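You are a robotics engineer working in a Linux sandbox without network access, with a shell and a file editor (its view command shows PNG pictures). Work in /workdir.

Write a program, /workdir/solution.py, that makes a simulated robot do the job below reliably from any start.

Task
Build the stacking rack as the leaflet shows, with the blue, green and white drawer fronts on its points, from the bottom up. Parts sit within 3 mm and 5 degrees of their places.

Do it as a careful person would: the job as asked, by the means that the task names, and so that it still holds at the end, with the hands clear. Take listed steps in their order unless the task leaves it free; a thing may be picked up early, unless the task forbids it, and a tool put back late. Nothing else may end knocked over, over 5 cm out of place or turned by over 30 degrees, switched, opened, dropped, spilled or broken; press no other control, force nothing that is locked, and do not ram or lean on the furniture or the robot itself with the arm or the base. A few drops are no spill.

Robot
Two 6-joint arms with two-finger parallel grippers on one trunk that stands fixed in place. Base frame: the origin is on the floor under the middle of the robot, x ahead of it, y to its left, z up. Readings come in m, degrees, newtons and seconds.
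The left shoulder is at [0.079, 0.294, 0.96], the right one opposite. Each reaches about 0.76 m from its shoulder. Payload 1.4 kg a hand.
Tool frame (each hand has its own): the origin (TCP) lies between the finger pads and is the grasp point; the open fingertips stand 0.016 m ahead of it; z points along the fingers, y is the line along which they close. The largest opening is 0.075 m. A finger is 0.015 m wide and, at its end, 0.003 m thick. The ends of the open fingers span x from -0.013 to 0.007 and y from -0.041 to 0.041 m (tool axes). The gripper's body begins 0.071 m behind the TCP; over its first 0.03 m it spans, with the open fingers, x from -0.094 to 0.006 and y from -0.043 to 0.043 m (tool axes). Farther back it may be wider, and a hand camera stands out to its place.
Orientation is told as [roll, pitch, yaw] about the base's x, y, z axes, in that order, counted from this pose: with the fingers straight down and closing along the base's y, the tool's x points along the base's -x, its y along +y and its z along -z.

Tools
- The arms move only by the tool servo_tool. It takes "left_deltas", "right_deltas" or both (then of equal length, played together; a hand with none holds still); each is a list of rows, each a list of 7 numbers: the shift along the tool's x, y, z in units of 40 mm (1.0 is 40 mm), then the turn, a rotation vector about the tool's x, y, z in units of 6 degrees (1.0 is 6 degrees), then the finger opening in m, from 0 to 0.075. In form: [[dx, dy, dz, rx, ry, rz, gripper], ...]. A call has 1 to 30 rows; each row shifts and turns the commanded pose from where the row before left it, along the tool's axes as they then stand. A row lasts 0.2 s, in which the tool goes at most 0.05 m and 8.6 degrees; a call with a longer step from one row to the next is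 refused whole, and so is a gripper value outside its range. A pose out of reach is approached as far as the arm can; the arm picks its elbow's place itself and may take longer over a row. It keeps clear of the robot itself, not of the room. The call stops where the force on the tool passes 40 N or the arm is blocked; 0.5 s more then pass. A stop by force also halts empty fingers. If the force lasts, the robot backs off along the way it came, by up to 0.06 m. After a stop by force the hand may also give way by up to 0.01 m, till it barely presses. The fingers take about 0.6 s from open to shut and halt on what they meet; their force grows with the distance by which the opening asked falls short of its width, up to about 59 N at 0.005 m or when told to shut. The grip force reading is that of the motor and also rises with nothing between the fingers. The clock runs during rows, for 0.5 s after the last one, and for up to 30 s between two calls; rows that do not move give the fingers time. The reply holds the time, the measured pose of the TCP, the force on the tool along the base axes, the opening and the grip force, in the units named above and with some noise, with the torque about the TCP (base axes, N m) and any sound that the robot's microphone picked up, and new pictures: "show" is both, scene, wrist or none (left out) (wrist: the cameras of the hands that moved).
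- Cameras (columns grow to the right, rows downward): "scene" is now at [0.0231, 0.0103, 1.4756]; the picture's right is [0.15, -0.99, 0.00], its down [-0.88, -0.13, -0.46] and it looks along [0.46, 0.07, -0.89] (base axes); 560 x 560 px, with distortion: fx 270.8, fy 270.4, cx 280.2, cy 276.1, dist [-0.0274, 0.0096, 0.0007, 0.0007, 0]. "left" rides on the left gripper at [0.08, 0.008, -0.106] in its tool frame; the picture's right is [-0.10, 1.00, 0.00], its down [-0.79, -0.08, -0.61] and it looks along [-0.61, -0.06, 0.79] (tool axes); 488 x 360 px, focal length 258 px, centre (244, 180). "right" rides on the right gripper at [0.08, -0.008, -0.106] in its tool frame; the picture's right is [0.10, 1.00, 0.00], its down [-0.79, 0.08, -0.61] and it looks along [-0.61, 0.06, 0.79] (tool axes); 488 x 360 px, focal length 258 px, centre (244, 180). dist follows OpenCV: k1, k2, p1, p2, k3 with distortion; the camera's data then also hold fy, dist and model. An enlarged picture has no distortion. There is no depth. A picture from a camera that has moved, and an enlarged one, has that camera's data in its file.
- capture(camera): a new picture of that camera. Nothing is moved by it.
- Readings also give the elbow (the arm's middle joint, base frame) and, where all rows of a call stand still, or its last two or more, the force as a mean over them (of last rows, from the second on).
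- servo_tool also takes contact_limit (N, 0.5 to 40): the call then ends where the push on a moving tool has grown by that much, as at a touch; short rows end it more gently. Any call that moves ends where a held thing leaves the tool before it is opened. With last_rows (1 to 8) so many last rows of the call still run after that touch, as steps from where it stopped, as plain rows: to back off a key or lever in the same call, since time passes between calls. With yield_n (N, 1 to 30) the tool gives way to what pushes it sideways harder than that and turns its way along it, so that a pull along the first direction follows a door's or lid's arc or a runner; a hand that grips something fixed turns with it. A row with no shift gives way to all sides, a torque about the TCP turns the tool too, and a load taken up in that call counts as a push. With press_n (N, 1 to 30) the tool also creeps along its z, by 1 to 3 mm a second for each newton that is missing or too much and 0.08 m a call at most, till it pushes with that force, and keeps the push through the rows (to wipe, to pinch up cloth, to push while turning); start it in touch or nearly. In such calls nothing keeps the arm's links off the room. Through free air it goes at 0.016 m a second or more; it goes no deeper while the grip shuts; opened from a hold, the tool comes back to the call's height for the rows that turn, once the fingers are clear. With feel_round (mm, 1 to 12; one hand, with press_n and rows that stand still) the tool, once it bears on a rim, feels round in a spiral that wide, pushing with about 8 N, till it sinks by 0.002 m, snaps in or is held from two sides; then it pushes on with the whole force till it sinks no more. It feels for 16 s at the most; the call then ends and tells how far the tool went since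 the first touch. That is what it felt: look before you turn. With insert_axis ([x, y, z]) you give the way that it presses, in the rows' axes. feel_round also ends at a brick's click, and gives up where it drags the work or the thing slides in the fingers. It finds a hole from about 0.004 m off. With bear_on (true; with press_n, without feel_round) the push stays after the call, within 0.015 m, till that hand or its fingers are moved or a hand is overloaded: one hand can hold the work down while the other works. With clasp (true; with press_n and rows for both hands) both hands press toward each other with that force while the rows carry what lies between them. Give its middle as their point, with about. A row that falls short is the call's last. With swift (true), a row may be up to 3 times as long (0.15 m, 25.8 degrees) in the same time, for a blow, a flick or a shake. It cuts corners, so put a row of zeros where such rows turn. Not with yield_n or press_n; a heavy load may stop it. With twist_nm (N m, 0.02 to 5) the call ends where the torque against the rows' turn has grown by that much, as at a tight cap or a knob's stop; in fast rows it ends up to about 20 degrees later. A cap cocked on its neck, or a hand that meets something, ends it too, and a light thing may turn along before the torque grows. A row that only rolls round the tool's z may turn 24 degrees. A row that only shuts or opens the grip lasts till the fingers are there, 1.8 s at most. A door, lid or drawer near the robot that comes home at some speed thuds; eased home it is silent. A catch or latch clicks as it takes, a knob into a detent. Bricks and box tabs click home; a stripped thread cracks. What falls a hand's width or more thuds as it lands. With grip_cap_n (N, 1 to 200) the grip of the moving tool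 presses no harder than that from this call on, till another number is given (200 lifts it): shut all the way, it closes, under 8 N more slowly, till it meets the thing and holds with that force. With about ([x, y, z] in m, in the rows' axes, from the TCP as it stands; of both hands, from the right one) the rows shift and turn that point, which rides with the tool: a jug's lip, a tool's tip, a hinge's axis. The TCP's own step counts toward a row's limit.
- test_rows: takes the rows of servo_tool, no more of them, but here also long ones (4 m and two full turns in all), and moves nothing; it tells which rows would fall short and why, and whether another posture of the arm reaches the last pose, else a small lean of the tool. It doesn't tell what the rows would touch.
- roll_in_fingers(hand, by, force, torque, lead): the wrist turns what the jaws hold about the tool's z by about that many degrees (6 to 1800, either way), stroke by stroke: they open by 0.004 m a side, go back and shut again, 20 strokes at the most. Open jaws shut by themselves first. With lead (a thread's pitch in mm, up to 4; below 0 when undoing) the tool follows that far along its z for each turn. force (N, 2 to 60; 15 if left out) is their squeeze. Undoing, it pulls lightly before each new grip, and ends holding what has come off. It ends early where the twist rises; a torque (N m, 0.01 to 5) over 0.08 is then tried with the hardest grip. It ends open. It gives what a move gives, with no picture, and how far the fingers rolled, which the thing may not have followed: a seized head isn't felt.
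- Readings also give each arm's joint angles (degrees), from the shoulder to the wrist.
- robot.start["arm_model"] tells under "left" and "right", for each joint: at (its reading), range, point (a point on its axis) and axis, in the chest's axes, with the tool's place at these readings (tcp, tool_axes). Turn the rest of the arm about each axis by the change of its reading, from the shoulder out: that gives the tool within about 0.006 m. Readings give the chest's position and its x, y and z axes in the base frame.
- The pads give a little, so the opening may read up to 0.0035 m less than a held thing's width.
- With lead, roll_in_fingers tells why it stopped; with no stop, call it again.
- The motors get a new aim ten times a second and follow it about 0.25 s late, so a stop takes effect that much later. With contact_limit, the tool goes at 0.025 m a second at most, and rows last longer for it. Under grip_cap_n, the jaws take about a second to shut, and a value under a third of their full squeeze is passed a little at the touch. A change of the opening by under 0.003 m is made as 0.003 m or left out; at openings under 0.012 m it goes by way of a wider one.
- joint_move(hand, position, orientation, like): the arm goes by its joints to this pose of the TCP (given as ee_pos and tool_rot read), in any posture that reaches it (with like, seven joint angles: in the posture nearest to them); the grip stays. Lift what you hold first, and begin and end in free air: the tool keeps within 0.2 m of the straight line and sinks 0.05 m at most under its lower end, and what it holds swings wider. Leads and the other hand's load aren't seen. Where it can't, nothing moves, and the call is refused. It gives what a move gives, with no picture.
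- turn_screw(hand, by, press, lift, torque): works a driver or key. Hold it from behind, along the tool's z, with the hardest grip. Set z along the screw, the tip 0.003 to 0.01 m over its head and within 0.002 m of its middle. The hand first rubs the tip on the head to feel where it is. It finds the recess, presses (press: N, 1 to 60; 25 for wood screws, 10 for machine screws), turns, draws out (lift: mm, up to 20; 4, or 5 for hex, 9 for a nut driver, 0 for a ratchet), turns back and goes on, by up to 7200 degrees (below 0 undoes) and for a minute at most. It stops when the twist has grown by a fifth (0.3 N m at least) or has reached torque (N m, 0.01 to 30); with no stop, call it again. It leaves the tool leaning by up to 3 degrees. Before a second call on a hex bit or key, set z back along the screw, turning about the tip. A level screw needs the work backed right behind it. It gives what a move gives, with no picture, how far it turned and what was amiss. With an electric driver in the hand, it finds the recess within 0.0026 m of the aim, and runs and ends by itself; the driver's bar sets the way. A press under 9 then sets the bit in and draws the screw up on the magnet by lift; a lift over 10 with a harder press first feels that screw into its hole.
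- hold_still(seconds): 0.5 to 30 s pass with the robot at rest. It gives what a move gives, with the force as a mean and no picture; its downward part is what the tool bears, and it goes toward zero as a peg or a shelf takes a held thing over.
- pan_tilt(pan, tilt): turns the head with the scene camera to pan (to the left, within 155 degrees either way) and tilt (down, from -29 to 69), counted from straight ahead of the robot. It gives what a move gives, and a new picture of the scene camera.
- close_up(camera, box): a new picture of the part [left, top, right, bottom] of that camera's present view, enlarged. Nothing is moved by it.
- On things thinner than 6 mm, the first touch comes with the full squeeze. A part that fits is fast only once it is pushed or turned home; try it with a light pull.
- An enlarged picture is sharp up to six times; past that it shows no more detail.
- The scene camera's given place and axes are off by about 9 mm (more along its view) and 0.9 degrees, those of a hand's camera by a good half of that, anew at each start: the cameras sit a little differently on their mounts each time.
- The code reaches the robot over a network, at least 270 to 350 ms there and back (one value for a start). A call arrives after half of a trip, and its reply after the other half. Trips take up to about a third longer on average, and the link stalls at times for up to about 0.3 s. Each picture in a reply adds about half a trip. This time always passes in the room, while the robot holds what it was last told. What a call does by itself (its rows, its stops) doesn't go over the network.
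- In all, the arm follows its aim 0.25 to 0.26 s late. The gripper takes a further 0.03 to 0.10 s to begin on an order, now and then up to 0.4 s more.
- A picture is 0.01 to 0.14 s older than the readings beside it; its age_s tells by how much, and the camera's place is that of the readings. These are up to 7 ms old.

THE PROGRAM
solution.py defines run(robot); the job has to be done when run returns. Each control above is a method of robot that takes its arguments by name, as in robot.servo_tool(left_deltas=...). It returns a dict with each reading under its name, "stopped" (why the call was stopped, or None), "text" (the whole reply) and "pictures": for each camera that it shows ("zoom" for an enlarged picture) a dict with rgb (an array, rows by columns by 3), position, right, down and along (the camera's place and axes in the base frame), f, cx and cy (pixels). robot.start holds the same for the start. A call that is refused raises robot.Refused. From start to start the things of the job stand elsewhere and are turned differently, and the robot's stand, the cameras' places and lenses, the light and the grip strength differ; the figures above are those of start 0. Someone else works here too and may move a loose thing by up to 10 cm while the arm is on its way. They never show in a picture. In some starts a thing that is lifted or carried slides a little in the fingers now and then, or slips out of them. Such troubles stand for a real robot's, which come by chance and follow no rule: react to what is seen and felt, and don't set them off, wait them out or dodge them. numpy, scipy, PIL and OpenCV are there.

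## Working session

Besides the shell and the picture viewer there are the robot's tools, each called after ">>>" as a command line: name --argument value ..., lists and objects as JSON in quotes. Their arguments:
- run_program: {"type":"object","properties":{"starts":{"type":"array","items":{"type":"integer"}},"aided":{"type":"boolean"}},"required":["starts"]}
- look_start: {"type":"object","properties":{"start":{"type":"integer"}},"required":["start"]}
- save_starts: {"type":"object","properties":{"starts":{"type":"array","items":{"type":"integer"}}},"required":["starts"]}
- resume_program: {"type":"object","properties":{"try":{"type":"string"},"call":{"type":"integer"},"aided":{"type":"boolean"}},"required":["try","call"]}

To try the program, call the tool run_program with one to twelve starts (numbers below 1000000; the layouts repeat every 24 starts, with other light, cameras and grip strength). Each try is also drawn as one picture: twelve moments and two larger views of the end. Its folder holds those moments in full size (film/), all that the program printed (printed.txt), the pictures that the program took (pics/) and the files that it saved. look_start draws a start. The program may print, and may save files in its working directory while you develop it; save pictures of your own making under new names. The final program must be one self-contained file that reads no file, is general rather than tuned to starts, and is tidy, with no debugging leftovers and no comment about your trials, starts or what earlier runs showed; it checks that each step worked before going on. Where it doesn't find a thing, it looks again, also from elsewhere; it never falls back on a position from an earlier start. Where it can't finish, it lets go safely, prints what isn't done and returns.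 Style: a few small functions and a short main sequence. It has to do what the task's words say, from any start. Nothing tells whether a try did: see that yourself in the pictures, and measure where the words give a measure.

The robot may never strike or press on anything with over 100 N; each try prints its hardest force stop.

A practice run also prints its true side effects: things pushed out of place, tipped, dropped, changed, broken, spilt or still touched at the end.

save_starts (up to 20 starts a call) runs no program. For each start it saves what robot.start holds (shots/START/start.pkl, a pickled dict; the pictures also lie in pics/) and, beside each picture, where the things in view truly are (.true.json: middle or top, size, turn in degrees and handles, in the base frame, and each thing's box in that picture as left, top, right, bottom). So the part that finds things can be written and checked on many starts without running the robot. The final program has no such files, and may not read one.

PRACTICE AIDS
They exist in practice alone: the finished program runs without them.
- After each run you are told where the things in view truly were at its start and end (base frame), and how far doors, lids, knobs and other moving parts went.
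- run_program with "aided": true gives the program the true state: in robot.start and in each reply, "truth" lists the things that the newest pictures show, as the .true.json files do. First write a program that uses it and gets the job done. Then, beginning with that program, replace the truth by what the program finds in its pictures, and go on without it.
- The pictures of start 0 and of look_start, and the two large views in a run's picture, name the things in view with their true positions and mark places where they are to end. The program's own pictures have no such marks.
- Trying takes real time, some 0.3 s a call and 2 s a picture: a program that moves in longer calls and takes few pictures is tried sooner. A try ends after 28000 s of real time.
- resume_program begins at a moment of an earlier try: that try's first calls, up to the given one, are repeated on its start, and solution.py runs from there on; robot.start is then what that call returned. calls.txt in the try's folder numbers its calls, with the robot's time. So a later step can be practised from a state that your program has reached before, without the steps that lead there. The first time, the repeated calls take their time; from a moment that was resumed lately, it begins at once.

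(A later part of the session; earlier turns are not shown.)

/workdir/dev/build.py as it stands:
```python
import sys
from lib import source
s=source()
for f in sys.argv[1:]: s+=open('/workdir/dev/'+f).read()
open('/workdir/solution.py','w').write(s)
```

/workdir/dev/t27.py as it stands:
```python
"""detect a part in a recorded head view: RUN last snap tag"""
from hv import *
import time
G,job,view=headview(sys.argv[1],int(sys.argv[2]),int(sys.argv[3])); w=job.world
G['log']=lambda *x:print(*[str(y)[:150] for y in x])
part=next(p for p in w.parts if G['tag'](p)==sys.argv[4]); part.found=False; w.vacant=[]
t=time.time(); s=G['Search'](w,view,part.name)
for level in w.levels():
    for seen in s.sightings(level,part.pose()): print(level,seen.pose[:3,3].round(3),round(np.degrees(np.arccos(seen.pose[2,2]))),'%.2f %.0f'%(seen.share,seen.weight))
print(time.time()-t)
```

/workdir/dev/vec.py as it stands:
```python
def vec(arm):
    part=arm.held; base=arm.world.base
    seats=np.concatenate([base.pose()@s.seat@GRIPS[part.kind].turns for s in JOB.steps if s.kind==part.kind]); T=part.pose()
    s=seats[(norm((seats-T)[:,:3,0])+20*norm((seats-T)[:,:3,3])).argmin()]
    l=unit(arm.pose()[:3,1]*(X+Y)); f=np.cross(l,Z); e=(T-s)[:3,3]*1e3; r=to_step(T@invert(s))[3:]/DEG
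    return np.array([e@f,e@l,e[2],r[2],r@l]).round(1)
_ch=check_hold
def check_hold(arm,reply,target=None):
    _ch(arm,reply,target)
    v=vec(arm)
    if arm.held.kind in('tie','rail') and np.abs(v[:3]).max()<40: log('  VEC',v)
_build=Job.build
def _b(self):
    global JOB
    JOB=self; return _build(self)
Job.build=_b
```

```bash
cd /workdir/dev; (python3 t27.py 047_start398 241 220 ra9; echo; python3 t27.py 047_start389 96 77 ra10) > /tmp/o1 2>&1 & (python3 t27.py 047_start397 126 104 ra11; echo;  python3 t27.py 047_start397 327 308 ra9) > /tmp/o2 2>&1; wait; cat /tmp/o1; echo ---; cat /tmp/o2; cat /workdir/src/h_plan.py
```

```text
0.0 [0.51 0.01 0.74] 0 0.87 58
0.0 [ 0.52 -0.05  0.76] 138 0.73 8
0.0 [0.51 0.06 0.76] 138 0.89 16
0.0 [0.5  0.01 0.76] 139 0.80 19
0.0 [0.51 0.01 0.74] 0 0.87 58
0.02 [0.49 0.01 0.75] 90 0.67 17
0.02 [0.49 0.01 0.75] 90 0.67 17
0.032 [0.5  0.01 0.76] 138 0.76 20
8.628848791122437

0.0 [0.47 0.13 0.75] 30 0.93 48
0.0 [0.47 0.13 0.75] 30 0.92 46
0.0 [0.47 0.13 0.75] 30 0.92 47
0.02 [0.46 0.13 0.76] 32 0.90 49
0.02 [0.49 0.1  0.77] 61 0.70 5
0.02 [0.46 0.13 0.76] 32 0.91 52
7.702489614486694
---
0.0 [0.54 0.37 0.76] 138 0.98 24
0.0 [0.5  0.4  0.76] 141 0.79 8
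0.0 [0.51 0.34 0.75] 99 0.81 17
0.02 [0.54 0.37 0.76] 138 0.97 23
0.02 [0.49 0.39 0.78] 142 0.80 9
0.02 [0.49 0.39 0.78] 142 0.73 4
0.02 [0.52 0.35 0.78] 108 0.87 13
7.673187971115112

0.0 [0.47 0.18 0.76] 139 0.88 22
0.02 [0.46 0.18 0.77] 140 0.97 55
0.02 [0.5  0.16 0.77] 11 0.70 6
0.032 [0.46 0.18 0.78] 139 0.96 53
7.658010959625244


# ---------------------------------------------------------------- grips

GAPE = 14 * MM      # how much wider than a part the fingers open
TIGHT = 2.5         # the cost of a grip that may well fail
ASIDE = 4.0         # the cost of having to put a part aside; an easy grip costs about 0.3
RELAY = 5.5         # the cost of laying a part down and taking it anew


class Grips:
    """Ways to hold a kind of part, as tool poses in its axes.

    A grip may come in askew, from its entry pose; the jaws then swing the part square.
    A blind grip will not do for seating the part, since the camera would not see the pins.
    Grips for a fallen part go in and out along the fingers. They come with rests: pairs of a pose in which
    the part can be let go, and the one into which it then drops.
    """

    def __init__(self, kind, symmetry, rows, rests=None):
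        self.shape, self.turns = SHAPES[kind], turn(2, np.arange(symmetry) * 2 * np.pi / symmetry)
        self.rests = rests
        own = Solids([(self.shape, np.eye(4))])
        clear = [row for row in rows if (own.distance(apply(row[0], HAND[:, :3]), 0.05) > HAND[:, 3] + 5 * MM).all()]
        self.poses, self.swings, self.widths, self.spans, self.costs, self.blind = map(np.array, zip(*clear or rows))
        self.entries = self.swings[:, -1] @ self.poses


def grip_row(x, y, floor, heading, pitch, width, cost=0.0, by_tip=False, skew=0, back=0, blind=False):
    """A grip at (x, y) with the fingertips at the floor's height, or drawn back from there along the fingers.

    With by_tip the fingertips are at (x, y), and not the TCP.
    """
    tool = turn(1, np.pi - pitch * DEG)
    tips = apply(tool, np.array([[6.5, 0, 16], [-5, 0, 16], [0, 0, 16]]))
    lead = by_tip * tips[0 if pitch > 15 else 2, 0]
    pose = shift(x * MM, y * MM, (floor - tips[:, 2].min()) * MM) @ turn(2, heading * DEG) @ shift(-lead * MM) @ tool
    swing = shift(x * MM) @ turn(2, np.linspace(0, skew, 4) * DEG) @ shift(-x * MM)
    span = width / np.cos(skew * DEG) + 30 * abs(np.tan(skew * DEG))
    cost += 0.6 * ((pitch - 15) / 40) ** 2 + abs(skew) / 30
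    return pose @ shift(z=-back * MM), swing, width * MM, span * MM, cost, blind


def fallen_rows(rest, places, floor, width, cost, skews=(0,)):
    """Grips from above, from either end, on a part that lies tipped over. The cost depends on the lean along it."""
    rows = [grip_row(x, 0, floor, heading, pitch, width, cost(pitch if heading else -pitch) + (x / 70) ** 2, True, skew)
            for x in places for heading in (0, 180) for pitch in (-42, -32, -15, 0, 15, 30, 42, 54)
            for skew in skews if pitch > 20 or not skew]
    return [(invert(rest) @ pose, invert(rest) @ swing @ rest, *others) for pose, swing, *others in rows]


PITCHES = (-40, -25, -10, 0, 10, 18, 26, 34, 42, 48, 54)
GRIPS = {
    'base': Grips('base', 2, [grip_row(x, y, 24, heading, pitch, 10) for x, y in PINS[:2]
                              for heading in range(0, 360, 20) for pitch in (0, 15, 30, 42, 50)]),
    'rail': Grips('rail', 2, [*(grip_row(x, 0, 3, 0, pitch, 26, (x / 50) ** 2, True)
                                for x in (-68, -45, -20, 0, 20, 45) for pitch in PITCHES[1:-1]),
                              *(grip_row(x, 0, 6.5, 0, 54, 26, (x / 50) ** 2 + 1, True) for x in (-45, -20, 0, 20)),
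                              *(grip_row(x, 0, 3, 0, pitch, 26, (x / 50) ** 2, True, skew)
                                for x in (-58, -30, 0) for pitch in PITCHES[5:-1] for skew in (-35, -20, 20, 35))]),
    'tie': Grips('tie', 2, [grip_row(x, 0, 6.5, 0, pitch, 25, ((x + 32) / 25) ** 2 + (pitch / 45) ** 2, True,
                                     blind=x > -20 or pitch < 10)
                            for x in (-70, -45, -32, -12, 12) for pitch in PITCHES[1:]]),
    'post': Grips('post', 24, [*(grip_row(0, 0, 35, 0, pitch, 22) for pitch in PITCHES),
                               *(grip_row(0, 0, 35, 0, pitch, 22, 1.5, back=11) for pitch in (-42, -36, 54, 60))]),
    'front': Grips('front', 2, [grip_row(0, 0, 22, heading, pitch, 22,
                                         abs(np.cos(heading * DEG)) ** 0.5 * (pitch / 32) ** 2)
                                for heading in range(0, 180, 15) for pitch in PITCHES[2:]]),
}
RAKES = Grips('tie', 2, [grip_row(-72, 0, 3, 0, pitch, 25, 0, True) for pitch in PITCHES[5:]])
PRESSES = Grips('tie', 2, [grip_row(x, 0, 12, heading, pitch, 0, abs(x) / 30 + (pitch / 25) ** 2, True)
                           for x in (0, -20) for heading in range(0, 180, 30) for pitch in PITCHES[3:-1]])
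# A rail or tie is righted by taking it by its faces and letting it go tilted so far that it drops on its bottom.
FALLEN = {
    'rail': Grips('rail', 2, [*fallen_rows(TIPPED['rail'][0], (-60, 0, 60), 16, 12, lambda _: 0),
                              *fallen_rows(TIPPED['rail'][2], (-60, 0, 60), 4, 27, lambda _: RELAY),
                              *fallen_rows(TIPPED['rail'][4], (-60, 0, 60), 13, 26, lambda _: RELAY)],
                  [(tipped(0, 45, 6, 13.5), np.eye(4)), *((tipped(0, angle, 6, height), TIPPED['rail'][2])
                                                        for angle, height in ((138.5, 13), (165, 16)))]),
    'tie': Grips('tie', 2, fallen_rows(TIPPED['tie'][0], (-70, -35, 0, 35, 70), 15.5, 12, lambda _: 0),
                 [(tipped(0, 45, 6, 13), np.eye(4))]),
    'post': Grips('post', 24, [*fallen_rows(TIPPED['post'][0], (-22, 20), 3.5, 22, lambda lean: RELAY * (lean < 30)),
                               *fallen_rows(TIPPED['post'][0], (0,), 3.5, 22, lambda lean: RELAY * (lean < 30),
                                            skews=(-40, 0, 40)),
                               *fallen_rows(TIPPED['post'][0], (48,), 5, 10, lambda lean: RELAY)],
                  [(rest, rest) for rest in (np.eye(4), TIPPED['post'][0])]),
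}

LEVEL = [(np.eye(4), np.eye(4))]


def slanted(shape, pose, rotation):
    """The pose on the table, turned in the shape's own axes and raised till no edge is under the table's top."""
    pose = pose @ from_step(np.r_[0, 0, 0, rotation])
    return shift(z=-apply(pose, shape.edges[:, :3])[:, 2].min(initial=0)) @ pose


def grips_for(part):
    return FALLEN[part.kind] if part.tipped() and part.kind in FALLEN else GRIPS[part.kind]


class Scene:
    """What has to be kept clear of: fixed things, and parts that can be put aside at a cost."""

    def __init__(self, world, fixed, movable=()):
        self.world, self.placed, self.fixed = world, fixed, Solids(fixed)
        self.movable = {part: Solids([part.placed()]) for part in movable}

    def gaps(self, balls):
        return {part: solids.distance(balls[..., :3], 0.07) - balls[..., 3] for part, solids in self.movable.items()}

    def blockers(self, balls):
        return [part for part, gaps in self.gaps(balls).items() if gaps.min() <= 0]

    def arm_cost(self, balls):
        """A cost for each set of balls that grows as things come near; infinite if a fixed thing is in the way."""
        def nearness(gaps):
            cost = 12 * (balls[..., 3] * np.clip(1 - gaps / (16 * MM), 0, 1) ** 3).sum(-1)
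            return np.where(gaps.min(-1) > 0, np.minimum(cost, ASIDE - 1), np.inf)

        return (nearness(self.world.clearance(balls, self.fixed))
                + sum(np.minimum(nearness(gaps), ASIDE) for gaps in self.gaps(balls).values()))

    def ground_cost(self, balls):
        """The same for a part that slides over the table."""
        edge = np.minimum(self.world.inland[cells(balls)], self.world.leeway[cells(balls)])
        free = (np.minimum(edge, self.fixed.distance(balls[..., :3], 0.07)) > balls[..., 3]).all(-1)
        return np.where(free, 0, np.inf) + sum(ASIDE * (gaps.min(-1) <= 0) for gaps in self.gaps(balls).values())


def ground(shape, poses, margin):
    """Balls that cover the ground under a run of poses."""
    balls = place_balls(poses, shape.ground + [0, 0, 0, margin])
    return balls.reshape(balls.shape[:-3] + (-1, 4))


def posture_cost(arm, tools, rise):
    """Joint angles for the tool poses, and a cost that grows near the limits, there or the rise higher."""
    q = arm.joints(tools)
    room = np.minimum(arm.room(q), arm.room(arm.joints(shift(z=rise) @ tools)) + 2 * DEG)
    return q, np.where(room > 4 * DEG, 2 * np.exp(-np.abs(room) / (6 * DEG)), np.inf)


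def grip_costs(arms, grips, pose, scene=None, taking=False, useful=None, rise=0.02, gape=GAPE):
    """How awkward each arm, turn of the part and grip is at the pose; infinite where it can't be."""
    poses = pose[..., None, :, :] @ grips.turns
    costs = np.full(pose.shape[:-2] + (len(arms), len(grips.turns), len(grips.poses)), np.inf)
    for i, arm in enumerate(arms):
        chosen = np.flatnonzero(np.isfinite(grips.costs if useful is None else useful[i]))
        tools = poses[..., None, :, :] @ (grips.entries if taking else grips.poses)[chosen]
        q, cost = posture_cost(arm, tools, rise)
        openings = (grips.spans if taking else grips.widths)[chosen] + gape
        for opening in np.unique(openings) if scene else ():
            these = np.isfinite(cost) & (openings == opening)
            if these.any():
                cost[these] += scene.arm_cost(arm.space(q[these], opening))
        costs[..., i, :, :][..., chosen] = cost + taking * grips.costs[chosen]
    askew = grips.spans > grips.widths
    if scene and taking and askew.any():
        swung = poses[:, None, None] @ grips.swings[askew, 1:]
        costs[..., askew] += scene.ground_cost(ground(grips.shape, swung, 5 * MM))
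    return costs


def cheapest(costs):
    return np.unravel_index(np.argmin(costs), costs.shape)


# ---------------------------------------------------------------- the leaflet

class Descent:
    """How a part is lowered onto a seat (mm).

    It is lined up above the seat to within a tolerance, let go at the drop's height after a push beyond it,
    and has arrived if it is lower than a limit and nearer than the slack. Threading has two heights: the aim
    at which the part bears lightly on its pins, and the one under which they have entered. With a lean
    (degrees) the part is held tilted away from the rack's middle, which keeps the fingers off the front.
    """

    def __init__(self, above, tolerance, push, limit, slack=9.0, drop=0, sight=30, gape=GAPE,
                 pinned=False, threading=(), tries=6, lean=0):
        self.above, self.tolerance, self.push, self.limit = above * MM, tolerance * MM, push * MM, limit * MM
        self.slack, self.drop, self.gape, self.pinned = slack * MM, drop * MM, gape, pinned
        self.rise, self.sight = self.above - self.drop + 8 * MM, self.above + sight * MM
        self.threading, self.tries, self.lean = [height * MM for height in threading], tries, lean * DEG


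DESCENTS = {'rail': Descent(34, 1.4, 2.5, 22, pinned=True, threading=(19, 24.5)),
            'tie': Descent(22, 1.2, 2, 11.7, 6, drop=13, sight=10, gape=-5 * MM, pinned=True, threading=(10.5, 11.7),
                           lean=7),
            'post': Descent(22, 1.4, 2.5, 10, pinned=True),
            'front': Descent(7, 1.3, 2, 4, 2), 'covered': Descent(7, 1.3, 2, 4, 2, sight=8),
            'table': Descent(18, 4, 4, 8, 14, tries=2), 'hook': Descent(12, 2, 2.5, 4.5)}


class Step:
    """One part's seat in the base's axes, the pose in which it is brought there, and the part that is in it."""

    def __init__(self, name, x, y, z, heading=0):
        self.name, self.kind = name, name.split()[-1]
        self.seat, self.descent = shift(x * MM, y * MM, z * MM) @ turn(2, heading * DEG), DESCENTS[self.kind]
        self.aim = self.seat @ turn(0, -np.sign(y) * self.descent.lean)
        self.part, self.tries, self.presses = None, 0, 0

    def done(self):
        return bool(self.part and self.part.step is self)

    def offset(self):
        """How far its part is off the seat; a front's turn counts, too."""
        pose = invert(self.seat) @ self.part.local
        return max(norm(pose[:3, 3]), 0.035 * abs(pose[1, 0]) * (self.kind == 'front'))


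def leaflet():
    """The steps in the leaflet's order, in groups that are checked together; among like parts the order is free.

    A group begins with the parts that its work rests on or may shift.
    """
    groups, below = [], []
    for name, z in zip(FRONTS, (20, 94, 168)):
        rails, front = [Step('rail', x, 0, z, 90) for x in (-85, 85)], Step(name, 0, 0, z + 22)
        groups += [[*below, *rails], [*rails, front], [front, *(Step('post', x, y, z + 12) for x, y in PINS)]]
        below = groups[-1]
    groups[-1][1:] = [Step('tie', 0, y, 180) for y in (-64, 64)]
    return groups


# ---------------------------------------------------------------- plans

class Hold:
    """One arm and one grip: the cheapest in a table of costs by arm, turn of the part and grip."""

    def __init__(self, arms, grips, costs):
        self.side, twist, self.row = cheapest(costs)
        self.arm, self.grips, self.cost = arms[self.side], grips, costs.min()
        self.turn, self.width, self.span = grips.turns[twist], grips.widths[self.row], grips.spans[self.row]
        self.pose, self.entry = self.turn @ grips.poses[self.row], self.turn @ grips.entries[self.row]

    def only(self, costs):
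        """The table with nothing left in it but this arm and grip."""
        kept = np.full_like(costs, np.inf)
        kept[self.side, :, self.row] = costs[self.side, :, self.row]
        return kept

    def space(self, poses, gape=GAPE):
        """What the arm takes up when it holds the part at the poses."""
        return self.arm.space(self.arm.joints(poses @ self.pose), self.width + gape).reshape(-1, 4)

    def entry_space(self, pose):
        """What the arm and the swinging part take up as the part is gripped."""
        swing = ground(self.grips.shape, pose @ self.turn @ self.grips.swings[self.row, 1:], 5 * MM)
        return np.r_[self.arm.space(self.arm.joints(pose @ self.entry), self.span + GAPE),
                     swing if self.span > self.width else NO_BALLS]


# A way to rake a rail. With a use, the tie first has to be laid so that it can be taken for that.
Pull = collections.namedtuple('Pull', 'cost rail point heading way tie hold space use', defaults=[None] * 8)


def free_spots(world, shape, rest, solids, avoid, random):
    """Poses on the table that are clear of the solids and of the balls to avoid, and the gap around each."""
    x, y, heading = random.uniform((0.2, -0.7, 0), (0.7, 0.95, 2 * np.pi), (int(3000 * len(shape.ground) ** 0.7), 3)).T
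    spots = world.table.pose() @ shift(x, y) @ turn(2, heading) @ rest
    balls = place_balls(spots, shape.ground)
    edge = np.minimum(world.inland[cells(balls)], world.leeway[cells(balls)]) - 10 * MM
    gaps = (np.minimum(edge, solids.distance(balls[..., :3], 0.07)) - balls[..., 3]).min(1)
    top, avoid = world.table.pose()[2, 3] + shape.edges[:, 2].max(), np.r_[avoid, world.shunned]
    for ball in avoid[avoid[:, 2] - avoid[:, 3] < top + 10 * MM]:
        near = np.flatnonzero((gaps > 0) & (norm(spots[:, :2, 3] - ball[:2]) < 0.2))
        across = np.maximum(norm(balls[near, :, :2] - ball[:2]) - balls[near, :, 3], 0).min(1)
        gaps[near] = np.minimum(gaps[near], np.hypot(across, max(ball[2] - top, 0)) - ball[3] + 4 * MM)
    kept = np.flatnonzero(gaps > 12 * MM)[:500]
    return spots[kept], gaps[kept]


def trail(pose, point, ways, slowness):
    """Poses through which a part swings into line as it is pulled along each way by one of its points."""
    ways = ways[..., None, :] * np.linspace(0, 1, 9)[:, None]
    first = bearing(-pose[:3, :2] @ point) - bearing(-ways[..., -1:, :])
    lag = np.tan(first / 2)
    angles = 2 * (np.arctan(lag * np.exp(-norm(ways) / slowness)) - np.arctan(lag))
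    return shift(ways[..., 0], ways[..., 1]) @ pose @ shift(*point) @ turn(2, angles) @ shift(*-point)


def hook_pose(rail, point, heading):
    """A tie's pose, sloping down along the heading, with its far hole on the rail's point."""
    return upright(rail @ shift(*point, 16 * MM)) @ turn(2, heading) @ turn(1, 10 * DEG) @ shift(-85 * MM)
```

```bash
cd /workdir/dev; ls /workdir/runs/057_start437/snap | tr '\n' ' '; ./sm.sh '057*437' | cut -c1-2500; cat > res.py <<'E'
RESUME='/workdir/runs/057_start437/snap/0548.pkl'
def PRELUDE(job):
    globals()['JOB']=job
E
python3 build.py hooks.py full.py vec.py res.py; python3 lint.py; ls /workdir/runs | tail -3
```

```text
0030.pkl 0044.pkl 0077.pkl 0095.pkl 0111.pkl 0118.pkl 0133.pkl 0148.pkl 0164.pkl 0171.pkl 0187.pkl 0202.pkl 0218.pkl 0233.pkl 0240.pkl 0256.pkl 0271.pkl 0278.pkl 0296.pkl 0303.pkl 0320.pkl 0338.pkl 0353.pkl 0370.pkl 0377.pkl 0392.pkl 0399.pkl 0428.pkl 0445.pkl 0482.pkl 0500.pkl 0507.pkl 0523.pkl 0530.pkl 0548.pkl 0564.pkl 0570.pkl 0580.pkl 0590.pkl 0600.pkl 0610.pkl 0620.pkl 0630.pkl 0640.pkl 0650.pkl 0660.pkl === 057_start437
[30]L:ti4 >.. [44]DRAG [-0.03  0.07 -0.  ] -35  [44]L:ba0 S [77]L:ra11 >........ [95]L:ra10 >........ S [118]L:bl1 >... [133]L:gr2 >.. [148]L:bl1 >.... S {bl1 [-0.2 1.3] true [-0.4 2.2]} [171]L:po14 >... [187]L:po19 >.... [202]L:po17 >.... [218]L:po12 >.... S {bl1 [-0.5 1.4] true [-0.4 2.2]} [240]L:ra9 >........ [256]L:ra8 >........ S {bl1 [-0.6 1.4] true [-0.4 2.2]} [278]L:gr2 >.... S {gr2 [0.8 1.3] true [1. 2.]} [303]L:po16 >.... [320]L:po15 >..... [338]L:po13 >.... [353]L:po18 >.... S {gr2 [0.5 1.8] true [1. 2.]} [377]L:gr2 >... S {gr2 [0.5 -0.5] true [0.7 -0.8]} [399]L:ti4 [406]TOW RA6 [-0.03 -0.  ] [-0.1   0.01 -0.  ]  >.. >.. S [428]L:ra6s >......... [445]L:ti4 [454]TOW RA7 [-0.03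 -0.  ] [-0.15  0.05 -0.  ]  >.. >...... S [482]L:ra7 >......... S {gr2 [-0.2 -0.5] true [0.7 -0.8]} [507]L:wh3 >.... S {wh3 [-0.1 -0.7] } [530]L:ti4 >........ [548]L:ti5 [554]STOP/SOUND stopped in ro..held thing left the tool; the commanded pose  [555]!! left arm fell short: stopped in row 8 (left hand): held thing left tool; commanded pose S <ti5 0.98/51 lean [0.3 0.36 0.75] tilt 7> S {wh3 [-0.8 1.6] } [570]L:ti5 [572]!! left hand would knock against rack. S [580]L:ti5 [582]!! left hand would knock against rack. S [590]L:ti5 [592]!! left hand would knock against rack. S [600]L:ti5 [602]!! left hand would knock against rack. S [610]L:ti5 [612]!! left hand would knock against rack. S [620]L:ti5 [622]!! left hand would knock against rack. S [630]L:ti5 [632]!! left hand would knock against rack. S [640]L:ti5 [642]!! left hand would knock against rack. S [650]L:ti5 [652]!! left hand would knock against rack. S [660]L:ti5 [662]!! left hand would knock against rack. [662]!! Giving up: work makes no headway. [663]!! Not fitted: white front, tie. END calls 663 cpu 90
lines 2322 over120 []
unused top ['run']
unused methods []
unused attrs []
057_start435
057_start436
057_start437
```

>>> resume_program --try "057_start437" --call 548 --aided true

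```text
start 437: the program ran to its end; ended at 1384 s after 70 calls; force stops 0; side effects: none; picture: runs/058_start437/film.png
truly, at the start (base frame, m): rack base middle [0.502, 0.299, 0.764], turned -92.0 degrees; pointed rail middle [0.316, 0.012, 0.751], turned 18.0 degrees; pointed rail middle [0.398, 0.024, 0.751], turned -4.0 degrees; blue slab front middle [0.492, 0.664, 0.761], turned -102.0 degrees; rack post middle [0.349, -0.108, 0.785], turned -88.0 degrees; rack post middle [0.481, -0.046, 0.785], turned -100.0 degrees; rack post middle [0.43, -0.092, 0.785], turned -75.0 degrees; rack post middle [0.549, -0.1, 0.785], turned -105.0 degrees; pointed rail middle [0.549, 0.082, 0.751], turned 29.0 degrees; pointed rail middle [0.352, -0.157, 0.751], turned 84.0 degrees; green slab front middle [0.642, 0.654, 0.761], turned -85.0 degrees; rack post middle [0.412, -0.208, 0.785], turned -87.0 degrees; rack post middle [0.487, -0.208, 0.785], turned -86.0 degrees; rack post middle [0.494, -0.118, 0.785], turned -58.0 degrees; rack post middle [0.573, -0.148, 0.785], turned -115.0 degrees; pointed rail middle [0.761, 0.082, 0.751], turned -65.0 degrees
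truly, at the end (base frame, m): rack base middle [0.468, 0.364, 0.764], turned -128.0 degrees; pointed rail middle [0.52, 0.431, 0.771], turned 52.0 degrees; pointed rail middle [0.416, 0.297, 0.771], turned 52.0 degrees; blue slab front middle [0.466, 0.365, 0.803], turned -127.0 degrees; rack post middle [0.467, 0.258, 0.817], turned -105.0 degrees; rack post middle [0.469, 0.471, 0.817], turned 79.0 degrees; rack post middle [0.469, 0.471, 0.891], turned 25.0 degrees; pointed rail middle [0.52, 0.432, 0.845], turned 53.0 degrees; pointed rail middle [0.416, 0.297, 0.845], turned 52.0 degrees; green slab front middle [0.469, 0.364, 0.877], turned -128.0 degrees; rack post middle [0.57, 0.393, 0.891], turned -68.0 degrees; rack post middle [0.466, 0.257, 0.891], turned -74.0 degrees; rack post middle [0.365, 0.336, 0.817], turned 84.0 degrees; rack post middle [0.365, 0.335, 0.891], turned 14.0 degrees; pointed rail middle [0.416, 0.296, 0.919], turned -128.0 degrees; pointed rail middle [0.519, 0.432, 0.919], turned -128.0 degrees
[8] the left arm fell short: stopped in row 8 (left hand): the held thing 
[70] The rack is built.
```

```bash
cd /workdir/dev; ./sm.sh '058*437' | cut -c1-2500; cp -r ../src ../src_058; python3 build.py hooks.py full.py vec.py
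```

```text
=== 058_start437
[0]L:ti5 [7]STOP/SOUND stopped in ro..held thing left the tool; the commanded pose  [8]!! left arm fell short: stopped in row 8 (left hand): held thing left tool; commanded pose S S {wh3 [-0.8 1.6] } [23]L:ti5 >........ S {wh3 [-1.5 -1.2] } [47]L:wh3 >... S {wh3 [-0.5 -0.3] } [70]!! The rack is built. END calls 70 cpu 13
```

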